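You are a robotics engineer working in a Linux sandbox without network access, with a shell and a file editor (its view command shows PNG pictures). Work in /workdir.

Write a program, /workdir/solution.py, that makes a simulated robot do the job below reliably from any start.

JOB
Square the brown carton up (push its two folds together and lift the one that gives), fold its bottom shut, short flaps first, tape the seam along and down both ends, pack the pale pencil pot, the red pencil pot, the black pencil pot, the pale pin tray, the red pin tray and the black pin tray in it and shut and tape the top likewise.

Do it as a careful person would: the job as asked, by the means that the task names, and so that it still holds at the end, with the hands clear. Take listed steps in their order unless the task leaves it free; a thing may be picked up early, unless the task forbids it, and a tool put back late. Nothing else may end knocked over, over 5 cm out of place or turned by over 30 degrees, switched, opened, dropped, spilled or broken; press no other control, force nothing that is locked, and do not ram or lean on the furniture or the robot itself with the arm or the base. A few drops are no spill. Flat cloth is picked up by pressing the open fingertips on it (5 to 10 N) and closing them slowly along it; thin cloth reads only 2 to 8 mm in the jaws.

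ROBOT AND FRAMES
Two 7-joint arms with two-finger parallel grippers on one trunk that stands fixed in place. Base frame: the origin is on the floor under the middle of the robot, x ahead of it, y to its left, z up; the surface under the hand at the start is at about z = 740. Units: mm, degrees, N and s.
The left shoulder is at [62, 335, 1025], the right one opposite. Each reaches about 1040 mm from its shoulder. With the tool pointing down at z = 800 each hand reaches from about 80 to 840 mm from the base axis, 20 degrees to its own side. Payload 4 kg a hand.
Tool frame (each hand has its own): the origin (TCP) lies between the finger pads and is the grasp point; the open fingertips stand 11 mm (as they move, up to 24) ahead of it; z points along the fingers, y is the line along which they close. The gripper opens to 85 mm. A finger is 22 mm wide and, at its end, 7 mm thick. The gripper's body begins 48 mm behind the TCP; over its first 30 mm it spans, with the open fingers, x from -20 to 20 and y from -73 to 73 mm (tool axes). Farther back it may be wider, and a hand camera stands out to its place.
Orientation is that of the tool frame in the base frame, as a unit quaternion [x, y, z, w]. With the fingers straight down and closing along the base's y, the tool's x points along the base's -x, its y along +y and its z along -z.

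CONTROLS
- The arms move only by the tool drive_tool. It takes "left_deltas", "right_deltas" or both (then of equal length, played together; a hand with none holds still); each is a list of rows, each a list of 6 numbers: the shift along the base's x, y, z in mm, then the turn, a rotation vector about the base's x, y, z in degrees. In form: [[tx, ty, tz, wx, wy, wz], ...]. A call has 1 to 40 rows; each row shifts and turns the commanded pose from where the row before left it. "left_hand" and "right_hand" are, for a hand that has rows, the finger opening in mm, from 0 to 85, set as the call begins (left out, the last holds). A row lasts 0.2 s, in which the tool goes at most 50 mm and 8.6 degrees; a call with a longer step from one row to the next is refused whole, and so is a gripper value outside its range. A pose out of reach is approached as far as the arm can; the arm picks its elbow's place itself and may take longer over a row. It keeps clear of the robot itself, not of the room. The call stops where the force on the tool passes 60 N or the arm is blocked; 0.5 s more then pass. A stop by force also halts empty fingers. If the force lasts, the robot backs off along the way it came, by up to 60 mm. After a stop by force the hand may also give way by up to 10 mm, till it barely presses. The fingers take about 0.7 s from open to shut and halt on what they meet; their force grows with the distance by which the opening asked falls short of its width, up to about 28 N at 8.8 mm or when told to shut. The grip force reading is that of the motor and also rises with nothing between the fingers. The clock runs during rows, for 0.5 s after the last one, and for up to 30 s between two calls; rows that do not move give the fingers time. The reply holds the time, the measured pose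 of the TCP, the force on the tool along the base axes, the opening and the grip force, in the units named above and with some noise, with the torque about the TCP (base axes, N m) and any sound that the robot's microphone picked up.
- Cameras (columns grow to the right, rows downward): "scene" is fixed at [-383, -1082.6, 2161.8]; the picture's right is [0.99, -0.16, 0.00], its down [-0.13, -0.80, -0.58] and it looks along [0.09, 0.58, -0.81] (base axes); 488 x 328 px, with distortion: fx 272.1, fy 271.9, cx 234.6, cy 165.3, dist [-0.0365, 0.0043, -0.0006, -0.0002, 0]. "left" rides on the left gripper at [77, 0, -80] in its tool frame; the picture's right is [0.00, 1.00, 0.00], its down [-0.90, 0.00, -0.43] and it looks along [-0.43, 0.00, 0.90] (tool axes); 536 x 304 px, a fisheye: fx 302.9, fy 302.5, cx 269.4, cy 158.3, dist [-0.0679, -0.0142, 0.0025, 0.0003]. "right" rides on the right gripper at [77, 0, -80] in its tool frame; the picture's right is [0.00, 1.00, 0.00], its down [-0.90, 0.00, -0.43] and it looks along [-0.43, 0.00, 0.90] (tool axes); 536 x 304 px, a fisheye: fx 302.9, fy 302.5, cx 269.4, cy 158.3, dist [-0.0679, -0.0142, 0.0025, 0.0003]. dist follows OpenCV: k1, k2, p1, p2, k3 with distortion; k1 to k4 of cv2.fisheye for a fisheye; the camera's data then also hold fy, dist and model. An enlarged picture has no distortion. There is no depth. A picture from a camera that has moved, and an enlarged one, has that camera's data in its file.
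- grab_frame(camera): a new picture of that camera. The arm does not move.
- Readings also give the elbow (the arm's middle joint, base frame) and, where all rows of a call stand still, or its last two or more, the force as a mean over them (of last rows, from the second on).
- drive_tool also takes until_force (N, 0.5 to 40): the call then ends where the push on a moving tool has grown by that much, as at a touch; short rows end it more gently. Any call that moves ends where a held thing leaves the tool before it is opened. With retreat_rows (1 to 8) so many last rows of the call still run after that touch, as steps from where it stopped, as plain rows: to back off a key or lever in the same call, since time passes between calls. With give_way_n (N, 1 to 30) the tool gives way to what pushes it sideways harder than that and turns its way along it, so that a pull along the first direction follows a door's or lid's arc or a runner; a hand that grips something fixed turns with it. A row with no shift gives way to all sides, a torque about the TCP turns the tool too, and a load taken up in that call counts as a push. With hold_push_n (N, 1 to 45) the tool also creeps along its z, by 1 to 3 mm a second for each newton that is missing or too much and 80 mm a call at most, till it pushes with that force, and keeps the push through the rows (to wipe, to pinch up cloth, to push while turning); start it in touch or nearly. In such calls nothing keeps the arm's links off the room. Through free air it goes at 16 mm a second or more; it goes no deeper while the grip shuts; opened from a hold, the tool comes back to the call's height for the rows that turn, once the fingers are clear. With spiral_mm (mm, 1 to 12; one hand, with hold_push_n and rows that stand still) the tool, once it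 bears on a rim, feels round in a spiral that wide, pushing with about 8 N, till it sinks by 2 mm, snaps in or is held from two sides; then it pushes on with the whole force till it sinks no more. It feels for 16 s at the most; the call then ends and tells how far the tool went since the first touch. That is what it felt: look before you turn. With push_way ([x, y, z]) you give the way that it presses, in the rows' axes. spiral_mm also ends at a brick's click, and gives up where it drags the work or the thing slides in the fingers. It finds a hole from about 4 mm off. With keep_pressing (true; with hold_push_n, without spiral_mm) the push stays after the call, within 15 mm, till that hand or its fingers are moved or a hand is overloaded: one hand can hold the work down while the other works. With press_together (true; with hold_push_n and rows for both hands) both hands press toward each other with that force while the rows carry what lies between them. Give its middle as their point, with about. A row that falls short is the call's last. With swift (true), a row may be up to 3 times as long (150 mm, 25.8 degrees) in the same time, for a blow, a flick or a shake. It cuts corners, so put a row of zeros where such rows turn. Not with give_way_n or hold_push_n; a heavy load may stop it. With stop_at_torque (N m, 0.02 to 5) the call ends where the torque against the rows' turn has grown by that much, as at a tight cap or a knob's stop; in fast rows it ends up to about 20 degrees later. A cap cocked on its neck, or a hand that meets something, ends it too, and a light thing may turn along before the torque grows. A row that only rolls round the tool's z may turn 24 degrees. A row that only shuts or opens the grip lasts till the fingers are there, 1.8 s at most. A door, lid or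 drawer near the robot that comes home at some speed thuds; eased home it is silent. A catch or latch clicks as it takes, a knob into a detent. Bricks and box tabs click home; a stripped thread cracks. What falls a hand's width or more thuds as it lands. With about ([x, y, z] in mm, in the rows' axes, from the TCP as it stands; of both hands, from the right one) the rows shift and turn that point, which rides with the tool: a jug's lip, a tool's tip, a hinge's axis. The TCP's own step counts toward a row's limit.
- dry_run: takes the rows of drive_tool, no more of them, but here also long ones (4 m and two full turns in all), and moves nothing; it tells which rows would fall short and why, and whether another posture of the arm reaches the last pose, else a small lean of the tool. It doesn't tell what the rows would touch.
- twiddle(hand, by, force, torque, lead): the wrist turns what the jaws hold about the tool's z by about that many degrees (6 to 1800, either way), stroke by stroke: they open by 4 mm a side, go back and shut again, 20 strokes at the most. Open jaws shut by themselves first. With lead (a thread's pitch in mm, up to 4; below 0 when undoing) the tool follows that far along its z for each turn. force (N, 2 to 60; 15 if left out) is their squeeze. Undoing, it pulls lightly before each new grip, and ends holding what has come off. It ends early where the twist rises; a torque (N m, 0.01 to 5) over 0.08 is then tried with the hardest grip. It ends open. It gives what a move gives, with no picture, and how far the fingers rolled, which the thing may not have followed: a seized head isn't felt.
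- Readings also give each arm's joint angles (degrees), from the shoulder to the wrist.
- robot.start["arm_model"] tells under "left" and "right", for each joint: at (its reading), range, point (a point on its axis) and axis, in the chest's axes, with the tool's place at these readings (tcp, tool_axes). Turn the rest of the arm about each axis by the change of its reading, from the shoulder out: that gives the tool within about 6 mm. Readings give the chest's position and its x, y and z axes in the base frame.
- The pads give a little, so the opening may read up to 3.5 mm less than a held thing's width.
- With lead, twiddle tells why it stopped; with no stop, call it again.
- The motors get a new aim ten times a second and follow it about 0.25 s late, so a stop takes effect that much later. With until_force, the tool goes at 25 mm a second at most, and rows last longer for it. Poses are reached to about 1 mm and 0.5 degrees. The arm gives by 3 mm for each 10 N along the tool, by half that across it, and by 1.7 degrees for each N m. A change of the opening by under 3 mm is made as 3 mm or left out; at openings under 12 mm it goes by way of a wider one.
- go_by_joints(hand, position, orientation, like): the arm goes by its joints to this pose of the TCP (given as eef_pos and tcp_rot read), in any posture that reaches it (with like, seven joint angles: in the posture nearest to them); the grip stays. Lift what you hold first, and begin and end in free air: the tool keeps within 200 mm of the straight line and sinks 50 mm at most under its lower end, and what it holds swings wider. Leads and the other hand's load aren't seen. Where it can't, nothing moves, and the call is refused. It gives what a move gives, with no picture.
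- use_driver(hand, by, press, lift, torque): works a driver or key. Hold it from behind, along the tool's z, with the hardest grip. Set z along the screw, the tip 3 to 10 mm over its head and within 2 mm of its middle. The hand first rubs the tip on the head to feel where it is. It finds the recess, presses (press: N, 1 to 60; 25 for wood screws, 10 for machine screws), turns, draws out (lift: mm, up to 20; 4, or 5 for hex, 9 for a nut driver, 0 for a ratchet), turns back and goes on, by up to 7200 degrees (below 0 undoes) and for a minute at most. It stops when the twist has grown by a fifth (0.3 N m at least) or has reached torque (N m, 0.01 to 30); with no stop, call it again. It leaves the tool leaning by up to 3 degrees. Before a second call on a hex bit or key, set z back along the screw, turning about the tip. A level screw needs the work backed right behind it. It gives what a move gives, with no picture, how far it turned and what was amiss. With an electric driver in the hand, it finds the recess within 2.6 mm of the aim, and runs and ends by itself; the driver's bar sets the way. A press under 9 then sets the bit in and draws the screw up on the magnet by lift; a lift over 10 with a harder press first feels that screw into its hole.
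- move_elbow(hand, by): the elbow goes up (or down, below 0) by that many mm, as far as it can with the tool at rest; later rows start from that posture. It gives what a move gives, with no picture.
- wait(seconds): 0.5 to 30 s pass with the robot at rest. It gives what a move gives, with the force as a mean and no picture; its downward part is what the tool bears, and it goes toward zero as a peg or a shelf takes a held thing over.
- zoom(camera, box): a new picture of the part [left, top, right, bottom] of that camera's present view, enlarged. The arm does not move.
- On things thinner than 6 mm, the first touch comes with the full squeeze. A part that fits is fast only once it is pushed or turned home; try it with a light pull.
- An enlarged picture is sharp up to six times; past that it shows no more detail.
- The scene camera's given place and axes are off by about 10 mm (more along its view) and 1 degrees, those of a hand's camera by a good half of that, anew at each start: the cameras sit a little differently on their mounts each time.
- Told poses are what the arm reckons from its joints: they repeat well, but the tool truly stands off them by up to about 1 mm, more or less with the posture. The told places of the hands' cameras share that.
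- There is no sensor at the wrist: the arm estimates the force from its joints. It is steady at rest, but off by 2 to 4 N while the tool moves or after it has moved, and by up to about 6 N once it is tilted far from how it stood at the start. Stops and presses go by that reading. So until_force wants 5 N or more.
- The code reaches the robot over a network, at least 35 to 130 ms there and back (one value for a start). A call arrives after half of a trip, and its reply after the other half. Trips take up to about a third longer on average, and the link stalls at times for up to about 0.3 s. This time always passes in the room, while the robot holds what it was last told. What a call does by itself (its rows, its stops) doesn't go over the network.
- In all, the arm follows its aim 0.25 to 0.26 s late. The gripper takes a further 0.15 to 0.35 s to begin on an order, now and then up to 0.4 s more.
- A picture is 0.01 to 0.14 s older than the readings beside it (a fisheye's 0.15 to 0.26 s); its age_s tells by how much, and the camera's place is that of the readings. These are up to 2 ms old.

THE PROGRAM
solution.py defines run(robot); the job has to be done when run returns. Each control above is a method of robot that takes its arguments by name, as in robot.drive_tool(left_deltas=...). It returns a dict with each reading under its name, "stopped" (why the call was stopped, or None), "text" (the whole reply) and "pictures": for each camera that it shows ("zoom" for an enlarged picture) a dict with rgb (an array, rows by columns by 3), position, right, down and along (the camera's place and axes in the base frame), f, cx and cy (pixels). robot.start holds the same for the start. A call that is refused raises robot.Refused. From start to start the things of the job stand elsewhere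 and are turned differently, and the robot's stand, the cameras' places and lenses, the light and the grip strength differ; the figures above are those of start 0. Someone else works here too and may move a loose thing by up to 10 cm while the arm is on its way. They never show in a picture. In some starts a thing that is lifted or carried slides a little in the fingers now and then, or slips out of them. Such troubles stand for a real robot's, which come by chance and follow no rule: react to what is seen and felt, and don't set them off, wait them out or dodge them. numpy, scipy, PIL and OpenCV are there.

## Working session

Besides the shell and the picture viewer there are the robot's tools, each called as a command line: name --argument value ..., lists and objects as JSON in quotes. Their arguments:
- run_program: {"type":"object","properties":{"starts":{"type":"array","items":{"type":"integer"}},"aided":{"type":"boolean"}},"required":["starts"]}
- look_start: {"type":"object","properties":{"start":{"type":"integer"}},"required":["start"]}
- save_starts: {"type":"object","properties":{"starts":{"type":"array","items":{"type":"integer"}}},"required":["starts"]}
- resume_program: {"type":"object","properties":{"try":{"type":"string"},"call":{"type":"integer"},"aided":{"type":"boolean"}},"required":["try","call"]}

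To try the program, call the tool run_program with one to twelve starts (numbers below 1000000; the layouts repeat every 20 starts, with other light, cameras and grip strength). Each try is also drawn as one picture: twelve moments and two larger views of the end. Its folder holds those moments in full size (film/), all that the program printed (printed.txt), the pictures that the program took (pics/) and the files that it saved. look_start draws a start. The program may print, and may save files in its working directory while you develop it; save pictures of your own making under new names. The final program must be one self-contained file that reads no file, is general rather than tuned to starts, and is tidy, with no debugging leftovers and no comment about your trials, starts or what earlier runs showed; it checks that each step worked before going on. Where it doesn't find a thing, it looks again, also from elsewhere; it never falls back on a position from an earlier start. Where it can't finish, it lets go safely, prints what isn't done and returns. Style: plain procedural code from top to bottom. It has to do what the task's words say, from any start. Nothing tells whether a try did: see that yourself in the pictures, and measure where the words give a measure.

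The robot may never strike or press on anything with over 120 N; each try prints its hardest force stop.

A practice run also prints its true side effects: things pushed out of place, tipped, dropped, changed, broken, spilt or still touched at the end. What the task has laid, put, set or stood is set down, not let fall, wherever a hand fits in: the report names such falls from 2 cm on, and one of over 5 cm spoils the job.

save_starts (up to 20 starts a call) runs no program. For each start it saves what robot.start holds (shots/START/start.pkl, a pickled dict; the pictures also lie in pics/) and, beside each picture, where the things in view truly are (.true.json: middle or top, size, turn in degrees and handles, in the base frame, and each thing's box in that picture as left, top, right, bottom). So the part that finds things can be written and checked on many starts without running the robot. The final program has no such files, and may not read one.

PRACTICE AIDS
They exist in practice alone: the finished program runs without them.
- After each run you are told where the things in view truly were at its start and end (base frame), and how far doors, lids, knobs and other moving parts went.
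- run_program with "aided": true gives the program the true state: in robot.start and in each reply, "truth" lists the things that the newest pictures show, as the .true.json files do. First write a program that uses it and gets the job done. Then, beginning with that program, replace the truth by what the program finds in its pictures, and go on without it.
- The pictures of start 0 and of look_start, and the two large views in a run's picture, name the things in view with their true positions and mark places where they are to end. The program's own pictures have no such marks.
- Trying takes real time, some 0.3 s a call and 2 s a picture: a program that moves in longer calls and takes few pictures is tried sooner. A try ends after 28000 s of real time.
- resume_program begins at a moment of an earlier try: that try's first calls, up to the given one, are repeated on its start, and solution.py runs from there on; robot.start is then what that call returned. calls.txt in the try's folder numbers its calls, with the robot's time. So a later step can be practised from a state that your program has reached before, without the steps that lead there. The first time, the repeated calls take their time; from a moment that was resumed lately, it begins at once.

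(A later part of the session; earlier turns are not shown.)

run_program --starts '[0,1,2,3,4,5,6,7,8,9]' --aided true

```text
start 0: the program ran to its end; ended at 23 s after 14 calls; force stops 0; side effects: none; picture: runs/034_start0/film.png
truly, at the start (base frame, mm): brown carton middle [473.0, -307.0, 742.0], turned -105.0 degrees; pale pencil pot middle [357.0, 175.0, 775.0], turned 55.0 degrees; brown carton inside top [432.0, -296.0, 823.0], turned -105.0 degrees; red pencil pot middle [357.0, 45.0, 775.0], turned -108.0 degrees; black pencil pot middle [603.0, 117.0, 775.0], turned -4.0 degrees; pale pin tray middle [345.0, -67.0, 757.0], turned -99.0 degrees; red pin tray middle [484.0, -78.0, 757.0], turned -170.0 degrees; black pin tray middle [511.0, 44.0, 757.0], turned -16.0 degrees; brown carton left wall middle [481.0, -278.0, 748.0], turned to 2.0 degrees (shut 90.0, open 0.0); brown carton left bottom flap middle [399.0, -256.0, 748.0], turned to 0.0 degrees (shut 90.0, open 0.0); brown carton front bottom flap middle [387.0, -284.0, 742.0], turned to 0.0 degrees (shut 90.0, open 0.0); brown carton back wall middle [431.0, -462.0, 751.0], turned to 178.0 degrees (shut 90.0, open 0.0); brown carton back bottom flap middle [345.0, -438.0, 751.0], turned to 0.0 degrees (shut 90.0, open 0.0); brown carton left top flap middle [563.0, -301.0, 748.0], turned to 0.0 degrees (shut 90.0, open 0.0); brown carton front top flap middle [558.0, -331.0, 742.0], turned to 0.0 degrees (shut 90.0, open 0.0); brown carton back top flap middle [516.0, -485.0, 751.0], turned to 0.0 degrees (shut 90.0, open 0.0)
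truly, at the end (base frame, mm): brown carton middle [473.0, -307.0, 742.0], turned -105.0 degrees; pale pencil pot middle [357.0, 175.0, 775.0], turned 55.0 degrees; brown carton inside top [432.0, -296.0, 823.0], turned -105.0 degrees; red pencil pot middle [357.0, 45.0, 775.0], turned -108.0 degrees; black pencil pot middle [603.0, 117.0, 775.0], turned -4.0 degrees; pale pin tray middle [345.0, -67.0, 757.0], turned -99.0 degrees; red pin tray middle [484.0, -78.0, 757.0], turned -170.0 degrees; black pin tray middle [511.0, 44.0, 757.0], turned -16.0 degrees; brown carton back wall middle [431.0, -462.0, 751.0], turned to 178.0 degrees (shut 90.0, open 0.0); brown carton back bottom flap middle [345.0, -438.0, 751.0], turned to 0.0 degrees (shut 90.0, open 0.0); brown carton front bottom flap middle [387.0, -284.0, 742.0], turned to 0.0 degrees (shut 90.0, open 0.0); brown carton left wall middle [481.0, -278.0, 748.0], turned to 2.0 degrees (shut 90.0, open 0.0); brown carton left bottom flap middle [399.0, -256.0, 748.0], turned to 0.0 degrees (shut 90.0, open 0.0); brown carton back top flap middle [516.0, -485.0, 751.0], turned to 0.0 degrees (shut 90.0, open 0.0); brown carton front top flap middle [558.0, -331.0, 742.0], turned to 0.0 degrees (shut 90.0, open 0.0); brown carton left top flap middle [563.0, -301.0, 748.0], turned to 0.0 degrees (shut 90.0, open 0.0)
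truly, parts that move: brown carton left wall turns from 90 (shut) to 0 (open) degrees: 2 at the start, 2 to 2 on the way, 2 at the end; brown carton left bottom flap turns from 90 (shut) to 0 (open) degrees: 0 at the start, 0 to 0 on the way, 0 at the end; brown carton front bottom flap turns from 90 (shut) to 0 (open) degrees: 0 at the start, 0 to 0 on the way, 0 at the end; brown carton back wall turns from 90 (shut) to 0 (open) degrees: 178 at the start, 178 to 178 on the way, 178 at the end; brown carton back bottom flap turns from 90 (shut) to 0 (open) degrees: 0 at the start, 0 to 0 on the way, 0 at the end; brown carton left top flap turns from 90 (shut) to 0 (open) degrees: 0 at the start, 0 to 0 on the way, 0 at the end; brown carton front top flap turns from 90 (shut) to 0 (open) degrees: 0 at the start, 0 to 0 on the way, 0 at the end; brown carton back top flap turns from 90 (shut) to 0 (open) degrees: 0 at the start, 0 to 0 on the way, 0 at the end
0 [1, 0]  1 [1, 1]  2 [0, 0]  3 [1, 1]

start 1: the program ran to its end; ended at 22 s after 14 calls; force stops 0; side effects: none; picture: runs/034_start1/film.png
truly, at the start (base frame, mm): brown carton middle [588.0, -225.0, 742.0], turned -105.0 degrees; pale pencil pot middle [438.0, 32.0, 775.0], turned 101.0 degrees; brown carton inside top [547.0, -214.0, 823.0], turned -105.0 degrees; red pencil pot middle [495.0, 208.0, 775.0], turned -172.0 degrees; black pencil pot middle [534.0, 116.0, 775.0], turned -140.0 degrees; pale pin tray middle [388.0, -104.0, 757.0], turned -43.0 degrees; red pin tray middle [405.0, 199.0, 757.0], turned -129.0 degrees; black pin tray middle [572.0, 11.0, 757.0], turned -171.0 degrees; brown carton front bottom flap middle [502.0, -202.0, 742.0], turned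 to 0.0 degrees (shut 90.0, open 0.0); brown carton left bottom flap middle [513.0, -174.0, 748.0], turned to 0.0 degrees (shut 90.0, open 0.0); brown carton back bottom flap middle [461.0, -356.0, 751.0], turned to 0.0 degrees (shut 90.0, open 0.0); brown carton left wall middle [595.0, -195.0, 748.0], turned to 2.0 degrees (shut 90.0, open 0.0); brown carton back wall middle [547.0, -379.0, 751.0], turned to 178.0 degrees (shut 90.0, open 0.0); brown carton left top flap middle [678.0, -217.0, 748.0], turned to 0.0 degrees (shut 90.0, open 0.0); brown carton front top flap middle [674.0, -247.0, 742.0], turned to 0.0 degrees (shut 90.0, open 0.0); brown carton back top flap middle [633.0, -402.0, 751.0], turned to 0.0 degrees (shut 90.0, open 0.0)
truly, at the end (base frame, mm): brown carton middle [588.0, -225.0, 742.0], turned -105.0 degrees; pale pencil pot middle [438.0, 32.0, 775.0], turned 101.0 degrees; brown carton inside top [547.0, -214.0, 823.0], turned -105.0 degrees; red pencil pot middle [495.0, 208.0, 775.0], turned -172.0 degrees; black pencil pot middle [534.0, 116.0, 775.0], turned -140.0 degrees; pale pin tray middle [388.0, -104.0, 757.0], turned -43.0 degrees; red pin tray middle [405.0, 199.0, 757.0], turned -129.0 degrees; black pin tray middle [572.0, 11.0, 757.0], turned -171.0 degrees; brown carton back bottom flap middle [461.0, -356.0, 751.0], turned to 0.0 degrees (shut 90.0, open 0.0); brown carton back wall middle [547.0, -379.0, 751.0], turned to 178.0 degrees (shut 90.0, open 0.0); brown carton front bottom flap middle [502.0, -202.0, 742.0], turned to 0.0 degrees (shut 90.0, open 0.0); brown carton left bottom flap middle [513.0, -174.0, 748.0], turned to 0.0 degrees (shut 90.0, open 0.0); brown carton back top flap middle [633.0,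 -402.0, 751.0], turned to 0.0 degrees (shut 90.0, open 0.0); brown carton left wall middle [595.0, -195.0, 748.0], turned to 2.0 degrees (shut 90.0, open 0.0); brown carton front top flap middle [674.0, -247.0, 742.0], turned to 0.0 degrees (shut 90.0, open 0.0); red tape gun middle [545.0, -652.0, 769.0], turned 34.0 degrees
truly, parts that move: brown carton front bottom flap turns from 90 (shut) to 0 (open) degrees: 0 at the start, 0 to 0 on the way, 0 at the end; brown carton left bottom flap turns from 90 (shut) to 0 (open) degrees: 0 at the start, 0 to 0 on the way, 0 at the end; brown carton back bottom flap turns from 90 (shut) to 0 (open) degrees: 0 at the start, 0 to 0 on the way, 0 at the end; brown carton left wall turns from 90 (shut) to 0 (open) degrees: 2 at the start, 2 to 2 on the way, 2 at the end; brown carton back wall turns from 90 (shut) to 0 (open) degrees: 178 at the start, 178 to 178 on the way, 178 at the end; brown carton left top flap turns from 90 (shut) to 0 (open) degrees: 0 at the start, 0 to 0 on the way, 0 at the end; brown carton front top flap turns from 90 (shut) to 0 (open) degrees: 0 at the start, 0 to 0 on the way, 0 at the end; brown carton back top flap turns from 90 (shut) to 0 (open) degrees: 0 at the start, 0 to 0 on the way, 0 at the end
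0 [1, 1]  1 [0, 0]  2 [1, 1]  3 [1, 1]

start 2: the program ran to its end; ended at 21 s after 14 calls; force stops 0; side effects: none; picture: runs/034_start2/film.png
truly, at the start (base frame, mm): brown carton middle [504.0, -306.0, 742.0], turned -107.0 degrees; pale pencil pot middle [535.0, -93.0, 775.0], turned 177.0 degrees; brown carton inside top [464.0, -294.0, 823.0], turned -107.0 degrees; red pencil pot middle [612.0, -90.0, 775.0], turned -3.0 degrees; black pencil pot middle [374.0, 14.0, 775.0], turned -6.0 degrees; pale pin tray middle [432.0, -80.0, 757.0], turned -145.0 degrees; red pin tray middle [495.0, 113.0, 757.0], turned 23.0 degrees; black pin tray middle [646.0, 167.0, 757.0], turned 43.0 degrees; brown carton left bottom flap middle [432.0, -253.0, 748.0], turned to 0.0 degrees (shut 90.0, open 0.0); brown carton left wall middle [513.0, -277.0, 748.0], turned to 2.0 degrees (shut 90.0, open 0.0); brown carton front bottom flap middle [419.0, -280.0, 742.0], turned to 0.0 degrees (shut 90.0, open 0.0); brown carton left top flap middle [594.0, -301.0, 748.0], turned to 0.0 degrees (shut 90.0, open 0.0); brown carton front top flap middle [590.0, -331.0, 742.0], turned to 0.0 degrees (shut 90.0, open 0.0); brown carton back bottom flap middle [374.0, -434.0, 751.0], turned to 0.0 degrees (shut 90.0, open 0.0); brown carton back wall middle [459.0, -459.0, 751.0], turned to 178.0 degrees (shut 90.0, open 0.0); brown carton back top flap middle [544.0, -484.0, 751.0], turned to 0.0 degrees (shut 90.0, open 0.0)
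truly, at the end (base frame, mm): brown carton middle [504.0, -306.0, 742.0], turned -107.0 degrees; pale pencil pot middle [535.0, -93.0, 775.0], turned 177.0 degrees; brown carton inside top [464.0, -294.0, 823.0], turned -107.0 degrees; red pencil pot middle [612.0, -90.0, 775.0], turned -3.0 degrees; black pencil pot middle [374.0, 14.0, 775.0], turned -6.0 degrees; pale pin tray middle [432.0, -80.0, 757.0], turned -145.0 degrees; red pin tray middle [495.0, 113.0, 757.0], turned 23.0 degrees; black pin tray middle [646.0, 167.0, 757.0], turned 43.0 degrees; brown carton back bottom flap middle [374.0, -434.0, 751.0], turned to 0.0 degrees (shut 90.0, open 0.0); brown carton back wall middle [459.0, -459.0, 751.0], turned to 178.0 degrees (shut 90.0, open 0.0); brown carton front bottom flap middle [419.0, -280.0, 742.0], turned to 0.0 degrees (shut 90.0, open 0.0); brown carton left bottom flap middle [432.0, -253.0, 748.0], turned to 0.0 degrees (shut 90.0, open 0.0); brown carton left wall middle [513.0, -277.0, 748.0], turned to 2.0 degrees (shut 90.0, open 0.0); brown carton back top flap middle [544.0, -484.0, 751.0], turned to 0.0 degrees (shut 90.0, open 0.0); brown carton front top flap middle [590.0, -331.0, 742.0], turned to 0.0 degrees (shut 90.0, open 0.0); brown carton left top flap middle [594.0, -301.0, 748.0], turned to 0.0 degrees (shut 90.0, open 0.0)
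truly, parts that move: brown carton left bottom flap turns from 90 (shut) to 0 (open) degrees: 0 at the start, 0 to 0 on the way, 0 at the end; brown carton left wall turns from 90 (shut) to 0 (open) degrees: 2 at the start, 2 to 2 on the way, 2 at the end; brown carton front bottom flap turns from 90 (shut) to 0 (open) degrees: 0 at the start, 0 to 0 on the way, 0 at the end; brown carton left top flap turns from 90 (shut) to 0 (open) degrees: 0 at the start, 0 to 0 on the way, 0 at the end; brown carton front top flap turns from 90 (shut) to 0 (open) degrees: 0 at the start, 0 to 0 on the way, 0 at the end; brown carton back bottom flap turns from 90 (shut) to 0 (open) degrees: 0 at the start, 0 to 0 on the way, 0 at the end; brown carton back wall turns from 90 (shut) to 0 (open) degrees: 178 at the start, 178 to 178 on the way, 178 at the end; brown carton back top flap turns from 90 (shut) to 0 (open) degrees: 0 at the start, 0 to 0 on the way, 0 at the end
0 [0, 0]  1 [1, 1]  2 [0, 1]  3 [1, 1]

start 3: the program ran to its end; ended at 22 s after 14 calls; force stops 0; side effects: none; picture: runs/034_start3/film.png
truly, at the start (base frame, mm): brown carton middle [373.0, -155.0, 742.0], turned -90.0 degrees; pale pencil pot middle [572.0, 179.0, 775.0], turned -32.0 degrees; brown carton inside top [331.0, -155.0, 823.0], turned -90.0 degrees; red pencil pot middle [383.0, 103.0, 775.0], turned -168.0 degrees; black pencil pot middle [235.0, 185.0, 775.0], turned 3.0 degrees; pale pin tray middle [545.0, -47.0, 757.0], turned -80.0 degrees; red pin tray middle [345.0, 256.0, 757.0], turned 152.0 degrees; black pin tray middle [581.0, 64.0, 757.0], turned 144.0 degrees; leaflet middle [707.0, -235.0, 873.0], turned -90.0 degrees; brown carton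 front top flap middle [462.0, -155.0, 742.0], turned to 0.0 degrees (shut 90.0, open 0.0); brown carton left top flap middle [458.0, -125.0, 748.0], turned to 0.0 degrees (shut 90.0, open 0.0); brown carton back top flap middle [462.0, -315.0, 751.0], turned to 0.0 degrees (shut 90.0, open 0.0); brown carton left wall middle [373.0, -125.0, 748.0], turned to 2.0 degrees (shut 90.0, open 0.0); brown carton back wall middle [373.0, -315.0, 751.0], turned to 178.0 degrees (shut 90.0, open 0.0); brown carton left bottom flap middle [288.0, -125.0, 748.0], turned to 0.0 degrees (shut 90.0, open 0.0); brown carton front bottom flap middle [284.0, -155.0, 742.0], turned to 0.0 degrees (shut 90.0, open 0.0)
truly, at the end (base frame, mm): brown carton middle [373.0, -155.0, 742.0], turned -90.0 degrees; pale pencil pot middle [572.0, 179.0, 775.0], turned -32.0 degrees; brown carton inside top [331.0, -155.0, 823.0], turned -90.0 degrees; red pencil pot middle [383.0, 103.0, 775.0], turned -168.0 degrees; black pencil pot middle [235.0, 185.0, 775.0], turned 3.0 degrees; pale pin tray middle [545.0, -47.0, 757.0], turned -80.0 degrees; red pin tray middle [345.0, 256.0, 757.0], turned 152.0 degrees; black pin tray middle [581.0, 64.0, 757.0], turned 144.0 degrees; brown carton back wall middle [373.0, -315.0, 751.0], turned to 178.0 degrees (shut 90.0, open 0.0); brown carton back top flap middle [462.0, -315.0, 751.0], turned to 0.0 degrees (shut 90.0, open 0.0); brown carton back bottom flap middle [284.0, -315.0, 751.0], turned to 0.0 degrees (shut 90.0, open 0.0); red tape gun middle [392.0, -571.0, 769.0], turned 10.0 degrees; brown carton front top flap middle [462.0, -155.0, 742.0], turned to 0.0 degrees (shut 90.0, open 0.0); brown carton left wall middle [373.0, -125.0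, 748.0], turned to 2.0 degrees (shut 90.0, open 0.0); brown carton left top flap middle [458.0, -125.0, 748.0], turned to 0.0 degrees (shut 90.0, open 0.0); leaflet middle [707.0, -235.0, 873.0], turned -90.0 degrees
truly, parts that move: brown carton front top flap turns from 90 (shut) to 0 (open) degrees: 0 at the start, 0 to 0 on the way, 0 at the end; brown carton left top flap turns from 90 (shut) to 0 (open) degrees: 0 at the start, 0 to 0 on the way, 0 at the end; brown carton back top flap turns from 90 (shut) to 0 (open) degrees: 0 at the start, 0 to 0 on the way, 0 at the end; brown carton left wall turns from 90 (shut) to 0 (open) degrees: 2 at the start, 2 to 2 on the way, 2 at the end; brown carton back wall turns from 90 (shut) to 0 (open) degrees: 178 at the start, 178 to 178 on the way, 178 at the end; brown carton left bottom flap turns from 90 (shut) to 0 (open) degrees: 0 at the start, 0 to 0 on the way, 0 at the end; brown carton front bottom flap turns from 90 (shut) to 0 (open) degrees: 0 at the start, 0 to 0 on the way, 0 at the end; brown carton back bottom flap turns from 90 (shut) to 0 (open) degrees: 0 at the start, 0 to 0 on the way, 0 at the end
0 [1, 1]  1 [0, 1]  2 [1, 1]  3 [1, 1]

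start 4: the program ran to its end; ended at 21 s after 14 calls; force stops 0; side effects: none; picture: runs/034_start4/film.png
truly, at the start (base frame, mm): brown carton middle [381.0, -76.0, 742.0], turned -74.0 degrees; pale pencil pot middle [309.0, 294.0, 775.0], turned -42.0 degrees; brown carton inside top [341.0, -88.0, 823.0], turned -74.0 degrees; red pencil pot middle [541.0, 389.0, 775.0], turned 91.0 degrees; black pencil pot middle [590.0, 230.0, 775.0], turned 129.0 degrees; pale pin tray middle [363.0, 117.0, 757.0], turned -155.0 degrees; red pin tray middle [448.0, 236.0, 757.0], turned 152.0 degrees; black pin tray middle [553.0, 86.0, 757.0], turned -90.0 degrees; leaflet middle [732.0, -130.0, 873.0], turned -83.0 degrees; brown carton back top flap middle [511.0, -205.0, 751.0], turned to 0.0 degrees (shut 90.0, open 0.0); brown carton front top flap middle [466.0, -51.0, 742.0], turned to 0.0 degrees (shut 90.0, open 0.0); brown carton left top flap middle [454.0, -23.0, 748.0], turned to 0.0 degrees (shut 90.0, open 0.0); brown carton back wall middle [426.0, -230.0, 751.0], turned to 178.0 degrees (shut 90.0, open 0.0); brown carton left wall middle [373.0, -47.0, 748.0], turned to 2.0 degrees (shut 90.0, open 0.0); brown carton back bottom flap middle [341.0, -254.0, 751.0], turned to 0.0 degrees (shut 90.0, open 0.0); brown carton front bottom flap middle [296.0, -101.0, 742.0], turned to 0.0 degrees (shut 90.0, open 0.0)
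truly, at the end (base frame, mm): pale pencil pot middle [309.0, 294.0, 775.0], turned -42.0 degrees; brown carton inside top [341.0, -88.0, 823.0], turned -74.0 degrees; red pencil pot middle [541.0, 389.0, 775.0], turned 91.0 degrees; black pencil pot middle [590.0, 230.0, 775.0], turned 129.0 degrees; pale pin tray middle [363.0, 117.0, 757.0], turned -155.0 degrees; red pin tray middle [448.0, 236.0, 757.0], turned 152.0 degrees; black pin tray middle [553.0, 86.0, 757.0], turned -90.0 degrees; brown carton back bottom flap middle [341.0, -254.0, 751.0], turned to 0.0 degrees (shut 90.0, open 0.0); brown carton back wall middle [426.0, -230.0, 751.0], turned to 178.0 degrees (shut 90.0, open 0.0); brown carton left top flap middle [454.0, -23.0, 748.0], turned to 0.0 degrees (shut 90.0, open 0.0); brown carton left wall middle [373.0, -47.0, 748.0], turned to 2.0 degrees (shut 90.0, open 0.0); red tape gun middle [524.0, -502.0, 769.0], turned -1.0 degrees; brown carton front top flap middle [466.0, -51.0, 742.0], turned to 0.0 degrees (shut 90.0, open 0.0); brown carton back top flap middle [511.0, -205.0, 751.0], turned to 0.0 degrees (shut 90.0, open 0.0); brown carton left bottom flap middle [291.0, -71.0, 748.0], turned to 0.0 degrees (shut 90.0, open 0.0); brown carton front bottom flap middle [296.0, -101.0, 742.0], turned to 0.0 degrees (shut 90.0, open 0.0)
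truly, parts that move: brown carton back top flap turns from 90 (shut) to 0 (open) degrees: 0 at the start, 0 to 0 on the way, 0 at the end; brown carton front top flap turns from 90 (shut) to 0 (open) degrees: 0 at the start, 0 to 0 on the way, 0 at the end; brown carton left top flap turns from 90 (shut) to 0 (open) degrees: 0 at the start, 0 to 0 on the way, 0 at the end; brown carton back wall turns from 90 (shut) to 0 (open) degrees: 178 at the start, 178 to 178 on the way, 178 at the end; brown carton left wall turns from 90 (shut) to 0 (open) degrees: 2 at the start, 2 to 2 on the way, 2 at the end; brown carton back bottom flap turns from 90 (shut) to 0 (open) degrees: 0 at the start, 0 to 0 on the way, 0 at the end; brown carton front bottom flap turns from 90 (shut) to 0 (open) degrees: 0 at the start, 0 to 0 on the way, 0 at the end; brown carton left bottom flap turns from 90 (shut) to 0 (open) degrees: 0 at the start, 0 to 0 on the way, 0 at the end
0 [0, 1]  1 [1, 1]  2 [0, 1]  3 [1, 1]

start 5: the program ran to its end; ended at 21 s after 14 calls; force stops 0; side effects: none; picture: runs/034_start5/film.png
truly, at the start (base frame, mm): brown carton middle [373.0, -55.0, 742.0], turned -90.0 degrees; pale pencil pot middle [498.0, 364.0, 775.0], turned 46.0 degrees; brown carton inside top [331.0, -55.0, 823.0], turned -90.0 degrees; red pencil pot middle [409.0, 317.0, 775.0], turned 32.0 degrees; black pencil pot middle [312.0, 293.0, 775.0], turned 23.0 degrees; pale pin tray middle [268.0, 160.0, 757.0], turned -118.0 degrees; red pin tray middle [415.0, 140.0, 757.0], turned -15.0 degrees; black pin tray middle [583.0, 216.0, 757.0], turned 24.0 degrees; brown carton left wall middle [373.0, -25.0, 748.0], turned to 2.0 degrees (shut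 90.0, open 0.0); brown carton left bottom flap middle [288.0, -25.0, 748.0], turned to 0.0 degrees (shut 90.0, open 0.0); brown carton left top flap middle [458.0, -25.0, 748.0], turned to 0.0 degrees (shut 90.0, open 0.0); brown carton front bottom flap middle [284.0, -55.0, 742.0], turned to 0.0 degrees (shut 90.0, open 0.0); brown carton front top flap middle [462.0, -55.0, 742.0], turned to 0.0 degrees (shut 90.0, open 0.0); brown carton back wall middle [373.0, -215.0, 751.0], turned to 178.0 degrees (shut 90.0, open 0.0); brown carton back bottom flap middle [284.0, -215.0, 751.0], turned to 0.0 degrees (shut 90.0, open 0.0); brown carton back top flap middle [462.0, -215.0, 751.0], turned to 0.0 degrees (shut 90.0, open 0.0)
truly, at the end (base frame, mm): brown carton middle [373.0, -55.0, 742.0], turned -90.0 degrees; pale pencil pot middle [498.0, 364.0, 775.0], turned 46.0 degrees; brown carton inside top [331.0, -55.0, 823.0], turned -90.0 degrees; red pencil pot middle [409.0, 317.0, 775.0], turned 32.0 degrees; black pencil pot middle [312.0, 293.0, 775.0], turned 23.0 degrees; pale pin tray middle [268.0, 160.0, 757.0], turned -118.0 degrees; red pin tray middle [415.0, 140.0, 757.0], turned -15.0 degrees; black pin tray middle [583.0, 216.0, 757.0], turned 24.0 degrees; red tape gun middle [392.0, -471.0, 769.0], turned 10.0 degrees; brown carton left wall middle [373.0, -25.0, 748.0], turned to 2.0 degrees (shut 90.0, open 0.0); brown carton right top flap middle [458.0, -245.0, 745.0], turned to -0.0 degrees (shut 90.0, open 0.0); brown carton left top flap middle [458.0, -25.0, 748.0], turned to 0.0 degrees (shut 90.0, open 0.0); brown carton back wall middle [373.0, -215.0, 751.0], turned to 178.0 degrees (shut 90.0, open 0.0); brown carton back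 top flap middle [462.0, -215.0, 751.0], turned to 0.0 degrees (shut 90.0, open 0.0); brown carton front top flap middle [462.0, -55.0, 742.0], turned to 0.0 degrees (shut 90.0, open 0.0); brown carton left bottom flap middle [288.0, -25.0, 748.0], turned to 0.0 degrees (shut 90.0, open 0.0)
truly, parts that move: brown carton left wall turns from 90 (shut) to 0 (open) degrees: 2 at the start, 2 to 2 on the way, 2 at the end; brown carton left bottom flap turns from 90 (shut) to 0 (open) degrees: 0 at the start, 0 to 0 on the way, 0 at the end; brown carton left top flap turns from 90 (shut) to 0 (open) degrees: 0 at the start, 0 to 0 on the way, 0 at the end; brown carton front bottom flap turns from 90 (shut) to 0 (open) degrees: 0 at the start, 0 to 0 on the way, 0 at the end; brown carton front top flap turns from 90 (shut) to 0 (open) degrees: 0 at the start, 0 to 0 on the way, 0 at the end; brown carton back wall turns from 90 (shut) to 0 (open) degrees: 178 at the start, 178 to 178 on the way, 178 at the end; brown carton back bottom flap turns from 90 (shut) to 0 (open) degrees: 0 at the start, 0 to 0 on the way, 0 at the end; brown carton back top flap turns from 90 (shut) to 0 (open) degrees: 0 at the start, 0 to 0 on the way, 0 at the end
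0 [1, 1]  1 [0, 1]  2 [1, 0]  3 [1, 1]

start 6: the program ran to its end; ended at 25 s after 14 calls; force stops 0; side effects: none; picture: runs/034_start6/film.png
truly, at the start (base frame, mm): brown carton middle [554.0, -135.0, 742.0], turned -114.0 degrees; pale pencil pot middle [470.0, 316.0, 775.0], turned 123.0 degrees; brown carton inside top [516.0, -118.0, 823.0], turned -114.0 degrees; red pencil pot middle [593.0, 303.0, 775.0], turned 141.0 degrees; black pencil pot middle [425.0, 182.0, 775.0], turned 172.0 degrees; pale pin tray middle [428.0, 88.0, 757.0], turned 42.0 degrees; red pin tray middle [537.0, 163.0, 757.0], turned 21.0 degrees; black pin tray middle [748.0, 122.0, 757.0], turned 135.0 degrees; brown carton left wall middle [567.0, -108.0, 748.0], turned to 2.0 degrees (shut 90.0, open 0.0); brown carton left bottom flap middle [489.0, -73.0, 748.0], turned to 0.0 degrees (shut 90.0, open 0.0); brown carton front bottom flap middle [473.0, -98.0, 742.0], turned to 0.0 degrees (shut 90.0, open 0.0); brown carton left top flap middle [644.0, -143.0, 748.0], turned to 0.0 degrees (shut 90.0, open 0.0); brown carton front top flap middle [635.0, -172.0, 742.0], turned to 0.0 degrees (shut 90.0, open 0.0); brown carton back wall middle [488.0, -281.0, 751.0], turned to 178.0 degrees (shut 90.0, open 0.0); brown carton back bottom flap middle [407.0, -244.0, 751.0], turned to 0.0 degrees (shut 90.0, open 0.0); brown carton back top flap middle [569.0, -317.0, 751.0], turned to 0.0 degrees (shut 90.0, open 0.0)
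truly, at the end (base frame, mm): brown carton middle [554.0, -135.0, 742.0], turned -114.0 degrees; pale pencil pot middle [470.0, 316.0, 775.0], turned 123.0 degrees; brown carton inside top [516.0, -118.0, 823.0], turned -114.0 degrees; red pencil pot middle [593.0, 303.0, 775.0], turned 141.0 degrees; black pencil pot middle [425.0, 182.0, 775.0], turned 172.0 degrees; pale pin tray middle [428.0, 88.0, 757.0], turned 42.0 degrees; red pin tray middle [537.0, 163.0, 757.0], turned 21.0 degrees; black pin tray middle [748.0, 122.0, 757.0], turned 135.0 degrees; brown carton back wall middle [488.0, -281.0, 751.0], turned to 178.0 degrees (shut 90.0, open 0.0); brown carton back bottom flap middle [407.0, -244.0, 751.0], turned to 0.0 degrees (shut 90.0, open 0.0); brown carton back top flap middle [569.0, -317.0, 751.0], turned to 0.0 degrees (shut 90.0, open 0.0); brown carton left bottom flap middle [489.0, -73.0, 748.0], turned to 0.0 degrees (shut 90.0, open 0.0); brown carton front bottom flap middle [473.0, -98.0, 742.0], turned to 0.0 degrees (shut 90.0, open 0.0); red tape gun middle [577.0, -555.0, 769.0], turned 17.0 degrees; brown carton left wall middle [567.0, -108.0, 748.0], turned to 2.0 degrees (shut 90.0, open 0.0); brown carton front top flap middle [635.0, -172.0, 742.0], turned to 0.0 degrees (shut 90.0, open 0.0)
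truly, parts that move: brown carton left wall turns from 90 (shut) to 0 (open) degrees: 2 at the start, 2 to 2 on the way, 2 at the end; brown carton left bottom flap turns from 90 (shut) to 0 (open) degrees: 0 at the start, 0 to 0 on the way, 0 at the end; brown carton front bottom flap turns from 90 (shut) to 0 (open) degrees: 0 at the start, 0 to 0 on the way, 0 at the end; brown carton left top flap turns from 90 (shut) to 0 (open) degrees: 0 at the start, 0 to 0 on the way, 0 at the end; brown carton front top flap turns from 90 (shut) to 0 (open) degrees: 0 at the start, 0 to 0 on the way, 0 at the end; brown carton back wall turns from 90 (shut) to 0 (open) degrees: 178 at the start, 178 to 178 on the way, 178 at the end; brown carton back bottom flap turns from 90 (shut) to 0 (open) degrees: 0 at the start, 0 to 0 on the way, 0 at the end; brown carton back top flap turns from 90 (shut) to 0 (open) degrees: 0 at the start, 0 to 0 on the way, 0 at the end
0 [0, 1]  1 [0, 0]  2 [1, 1]  3 [1, 0]

start 7: the program ran to its end; ended at 26 s after 14 calls; force stops 0; side effects: none; picture: runs/034_start7/film.png
truly, at the start (base frame, mm): brown carton middle [349.0, -135.0, 742.0], turned -73.0 degrees; pale pencil pot middle [384.0, 294.0, 775.0], turned -53.0 degrees; brown carton inside top [308.0, -147.0, 823.0], turned -73.0 degrees; red pencil pot middle [576.0, 346.0, 775.0], turned -66.0 degrees; black pencil pot middle [497.0, 120.0, 775.0], turned 90.0 degrees; pale pin tray middle [399.0, 75.0, 757.0], turned -81.0 degrees; red pin tray middle [339.0, 194.0, 757.0], turned -88.0 degrees; black pin tray middle [618.0, 173.0, 757.0], turned 113.0 degrees; brown carton left top flap middle [421.0, -81.0, 748.0], turned to 0.0 degrees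 (shut 90.0, open 0.0); brown carton front top flap middle [434.0, -109.0, 742.0], turned to 0.0 degrees (shut 90.0, open 0.0); brown carton left wall middle [340.0, -106.0, 748.0], turned to 2.0 degrees (shut 90.0, open 0.0); paper label middle [546.0, 720.0, 816.0], turned -90.0 degrees; brown carton back top flap middle [480.0, -262.0, 751.0], turned to 0.0 degrees (shut 90.0, open 0.0); brown carton left bottom flap middle [259.0, -130.0, 748.0], turned to 0.0 degrees (shut 90.0, open 0.0); brown carton back wall middle [395.0, -288.0, 751.0], turned to 178.0 degrees (shut 90.0, open 0.0); brown carton front bottom flap middle [264.0, -160.0, 742.0], turned to 0.0 degrees (shut 90.0, open 0.0)
truly, at the end (base frame, mm): brown carton middle [349.0, -135.0, 742.0], turned -73.0 degrees; pale pencil pot middle [384.0, 294.0, 775.0], turned -53.0 degrees; brown carton inside top [308.0, -147.0, 823.0], turned -73.0 degrees; red pencil pot middle [576.0, 346.0, 775.0], turned -66.0 degrees; black pencil pot middle [497.0, 120.0, 775.0], turned 90.0 degrees; pale pin tray middle [399.0, 75.0, 757.0], turned -81.0 degrees; red pin tray middle [339.0, 194.0, 757.0], turned -88.0 degrees; black pin tray middle [618.0, 173.0, 757.0], turned 113.0 degrees; brown carton back wall middle [395.0, -288.0, 751.0], turned to 178.0 degrees (shut 90.0, open 0.0); brown carton back bottom flap middle [309.0, -313.0, 751.0], turned to 0.0 degrees (shut 90.0, open 0.0); brown carton back top flap middle [480.0, -262.0, 751.0], turned to 0.0 degrees (shut 90.0, open 0.0); brown carton left top flap middle [421.0, -81.0, 748.0], turned to 0.0 degrees (shut 90.0, open 0.0); red tape gun middle [553.0, -546.0, 769.0], turned 9.0 degrees; brown carton left wall middle [340.0, -106.0,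 748.0], turned to 2.0 degrees (shut 90.0, open 0.0); brown carton front top flap middle [434.0, -109.0, 742.0], turned to 0.0 degrees (shut 90.0, open 0.0); brown carton front bottom flap middle [264.0, -160.0, 742.0], turned to 0.0 degrees (shut 90.0, open 0.0)
truly, parts that move: brown carton left top flap turns from 90 (shut) to 0 (open) degrees: 0 at the start, 0 to 0 on the way, 0 at the end; brown carton front top flap turns from 90 (shut) to 0 (open) degrees: 0 at the start, 0 to 0 on the way, 0 at the end; brown carton left wall turns from 90 (shut) to 0 (open) degrees: 2 at the start, 2 to 2 on the way, 2 at the end; brown carton back top flap turns from 90 (shut) to 0 (open) degrees: 0 at the start, 0 to 0 on the way, 0 at the end; brown carton left bottom flap turns from 90 (shut) to 0 (open) degrees: 0 at the start, 0 to 0 on the way, 0 at the end; brown carton back wall turns from 90 (shut) to 0 (open) degrees: 178 at the start, 178 to 178 on the way, 178 at the end; brown carton front bottom flap turns from 90 (shut) to 0 (open) degrees: 0 at the start, 0 to 0 on the way, 0 at the end; brown carton back bottom flap turns from 90 (shut) to 0 (open) degrees: 0 at the start, 0 to 0 on the way, 0 at the end
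0 [1, 0]  1 [1, 1]  2 [1, 0]  3 [1, 1]

start 8: the program ran to its end; ended at 21 s after 14 calls; force stops 0; side effects: none; picture: runs/034_start8/film.png
truly, at the start (base frame, mm): brown carton middle [346.0, -215.0, 742.0], turned -74.0 degrees; pale pencil pot middle [528.0, 208.0, 775.0], turned 137.0 degrees; brown carton inside top [306.0, -227.0, 823.0], turned -74.0 degrees; red pencil pot middle [618.0, -43.0, 775.0], turned 40.0 degrees; black pencil pot middle [351.0, 46.0, 775.0], turned 90.0 degrees; pale pin tray middle [291.0, 139.0, 757.0], turned 102.0 degrees; red pin tray middle [473.0, 45.0, 757.0], turned -133.0 degrees; black pin tray middle [640.0, 100.0, 757.0], turned -176.0 degrees; leaflet middle [689.0, -332.0, 873.0], turned -90.0 degrees; brown carton back top flap middle [476.0, -344.0, 751.0], turned to 0.0 degrees (shut 90.0, open 0.0); brown carton front top flap middle [431.0, -190.0, 742.0], turned to 0.0 degrees (shut 90.0, open 0.0); brown carton left top flap middle [419.0, -162.0, 748.0], turned to 0.0 degrees (shut 90.0, open 0.0); brown carton back wall middle [390.0, -369.0, 751.0], turned to 178.0 degrees (shut 90.0, open 0.0); brown carton left wall middle [338.0, -186.0, 748.0], turned to 2.0 degrees (shut 90.0, open 0.0); brown carton left bottom flap middle [256.0, -210.0, 748.0], turned to 0.0 degrees (shut 90.0, open 0.0); brown carton back bottom flap middle [305.0, -393.0, 751.0], turned to 0.0 degrees (shut 90.0, open 0.0)
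truly, at the end (base frame, mm): brown carton middle [346.0, -215.0, 742.0], turned -74.0 degrees; pale pencil pot middle [528.0, 208.0, 775.0], turned 137.0 degrees; brown carton inside top [306.0, -227.0, 823.0], turned -74.0 degrees; red pencil pot middle [618.0, -43.0, 775.0], turned 40.0 degrees; black pencil pot middle [351.0, 46.0, 775.0], turned 90.0 degrees; pale pin tray middle [291.0, 139.0, 757.0], turned 102.0 degrees; red pin tray middle [473.0, 45.0, 757.0], turned -133.0 degrees; black pin tray middle [640.0, 100.0, 757.0], turned -176.0 degrees; brown carton back wall middle [390.0, -369.0, 751.0], turned to 178.0 degrees (shut 90.0, open 0.0); brown carton back top flap middle [476.0, -344.0, 751.0], turned to 0.0 degrees (shut 90.0, open 0.0); brown carton back bottom flap middle [305.0, -393.0, 751.0], turned to 0.0 degrees (shut 90.0, open 0.0); brown carton front top flap middle [431.0, -190.0, 742.0], turned to 0.0 degrees (shut 90.0, open 0.0); leaflet middle [689.0, -332.0, 873.0], turned -90.0 degrees; brown carton left wall middle [338.0, -186.0, 748.0], turned to 2.0 degrees (shut 90.0, open 0.0); brown carton left top flap middle [419.0, -162.0, 748.0], turned to 0.0 degrees (shut 90.0, open 0.0); brown carton front bottom flap middle [261.0, -240.0, 742.0], turned to 0.0 degrees (shut 90.0, open 0.0)
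truly, parts that move: brown carton back top flap turns from 90 (shut) to 0 (open) degrees: 0 at the start, 0 to 0 on the way, 0 at the end; brown carton front top flap turns from 90 (shut) to 0 (open) degrees: 0 at the start, 0 to 0 on the way, 0 at the end; brown carton left top flap turns from 90 (shut) to 0 (open) degrees: 0 at the start, 0 to 0 on the way, 0 at the end; brown carton back wall turns from 90 (shut) to 0 (open) degrees: 178 at the start, 178 to 178 on the way, 178 at the end; brown carton left wall turns from 90 (shut) to 0 (open) degrees: 2 at the start, 2 to 2 on the way, 2 at the end; brown carton left bottom flap turns from 90 (shut) to 0 (open) degrees: 0 at the start, 0 to 0 on the way, 0 at the end; brown carton back bottom flap turns from 90 (shut) to 0 (open) degrees: 0 at the start, 0 to 0 on the way, 0 at the end; brown carton front bottom flap turns from 90 (shut) to 0 (open) degrees: 0 at the start, 0 to 0 on the way, 0 at the end
0 [0, 1]  1 [1, 0]  2 [1, 1]  3 [1, 1]

start 9: the program ran to its end; ended at 24 s after 14 calls; force stops 0; side effects: none; picture: runs/034_start9/film.png
truly, at the start (base frame, mm): brown carton middle [408.0, -76.0, 742.0], turned -70.0 degrees; pale pencil pot middle [529.0, 251.0, 775.0], turned -121.0 degrees; brown carton inside top [368.0, -91.0, 823.0], turned -70.0 degrees; red pencil pot middle [541.0, 158.0, 775.0], turned -42.0 degrees; black pencil pot middle [695.0, 231.0, 775.0], turned -80.0 degrees; pale pin tray middle [349.0, 112.0, 757.0], turned 173.0 degrees; red pin tray middle [361.0, 202.0, 757.0], turned -169.0 degrees; black pin tray middle [451.0, 362.0, 757.0], turned 76.0 degrees; brown carton back wall middle [462.0, -227.0, 751.0], turned to 178.0 degrees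 (shut 90.0, open 0.0); brown carton left wall middle [398.0, -48.0, 748.0], turned to 2.0 degrees (shut 90.0, open 0.0); brown carton left top flap middle [478.0, -19.0, 748.0], turned to 0.0 degrees (shut 90.0, open 0.0); brown carton back top flap middle [545.0, -197.0, 751.0], turned to 0.0 degrees (shut 90.0, open 0.0); brown carton front top flap middle [491.0, -46.0, 742.0], turned to 0.0 degrees (shut 90.0, open 0.0); brown carton left bottom flap middle [318.0, -77.0, 748.0], turned to 0.0 degrees (shut 90.0, open 0.0); brown carton back bottom flap middle [378.0, -257.0, 751.0], turned to 0.0 degrees (shut 90.0, open 0.0); brown carton front bottom flap middle [324.0, -106.0, 742.0], turned to 0.0 degrees (shut 90.0, open 0.0)
truly, at the end (base frame, mm): pale pencil pot middle [529.0, 251.0, 775.0], turned -121.0 degrees; brown carton inside top [368.0, -91.0, 823.0], turned -70.0 degrees; red pencil pot middle [541.0, 158.0, 775.0], turned -42.0 degrees; black pencil pot middle [695.0, 231.0, 775.0], turned -80.0 degrees; pale pin tray middle [349.0, 112.0, 757.0], turned 173.0 degrees; red pin tray middle [361.0, 202.0, 757.0], turned -169.0 degrees; black pin tray middle [451.0, 362.0, 757.0], turned 76.0 degrees; red tape gun middle [483.0, -405.0, 769.0], turned 14.0 degrees; brown carton back bottom flap middle [378.0, -257.0, 751.0], turned to 0.0 degrees (shut 90.0, open 0.0); brown carton left top flap middle [478.0, -19.0, 748.0], turned to 0.0 degrees (shut 90.0, open 0.0); brown carton back wall middle [462.0, -227.0, 751.0], turned to 178.0 degrees (shut 90.0, open 0.0); brown carton left wall middle [398.0, -48.0, 748.0], turned to 2.0 degrees (shut 90.0, open 0.0); brown carton front top flap middle [491.0, -46.0, 742.0], turned to 0.0 degrees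 (shut 90.0, open 0.0); brown carton left bottom flap middle [318.0, -77.0, 748.0], turned to 0.0 degrees (shut 90.0, open 0.0); brown carton back top flap middle [545.0, -197.0, 751.0], turned to 0.0 degrees (shut 90.0, open 0.0); brown carton front bottom flap middle [324.0, -106.0, 742.0], turned to 0.0 degrees (shut 90.0, open 0.0)
truly, parts that move: brown carton back wall turns from 90 (shut) to 0 (open) degrees: 178 at the start, 178 to 178 on the way, 178 at the end; brown carton left wall turns from 90 (shut) to 0 (open) degrees: 2 at the start, 2 to 2 on the way, 2 at the end; brown carton left top flap turns from 90 (shut) to 0 (open) degrees: 0 at the start, 0 to 0 on the way, 0 at the end; brown carton back top flap turns from 90 (shut) to 0 (open) degrees: 0 at the start, 0 to 0 on the way, 0 at the end; brown carton front top flap turns from 90 (shut) to 0 (open) degrees: 0 at the start, 0 to 0 on the way, 0 at the end; brown carton left bottom flap turns from 90 (shut) to 0 (open) degrees: 0 at the start, 0 to 0 on the way, 0 at the end; brown carton back bottom flap turns from 90 (shut) to 0 (open) degrees: 0 at the start, 0 to 0 on the way, 0 at the end; brown carton front bottom flap turns from 90 (shut) to 0 (open) degrees: 0 at the start, 0 to 0 on the way, 0 at the end
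0 [1, 0]  1 [1, 1]  2 [1, 0]  3 [2, 1]
```

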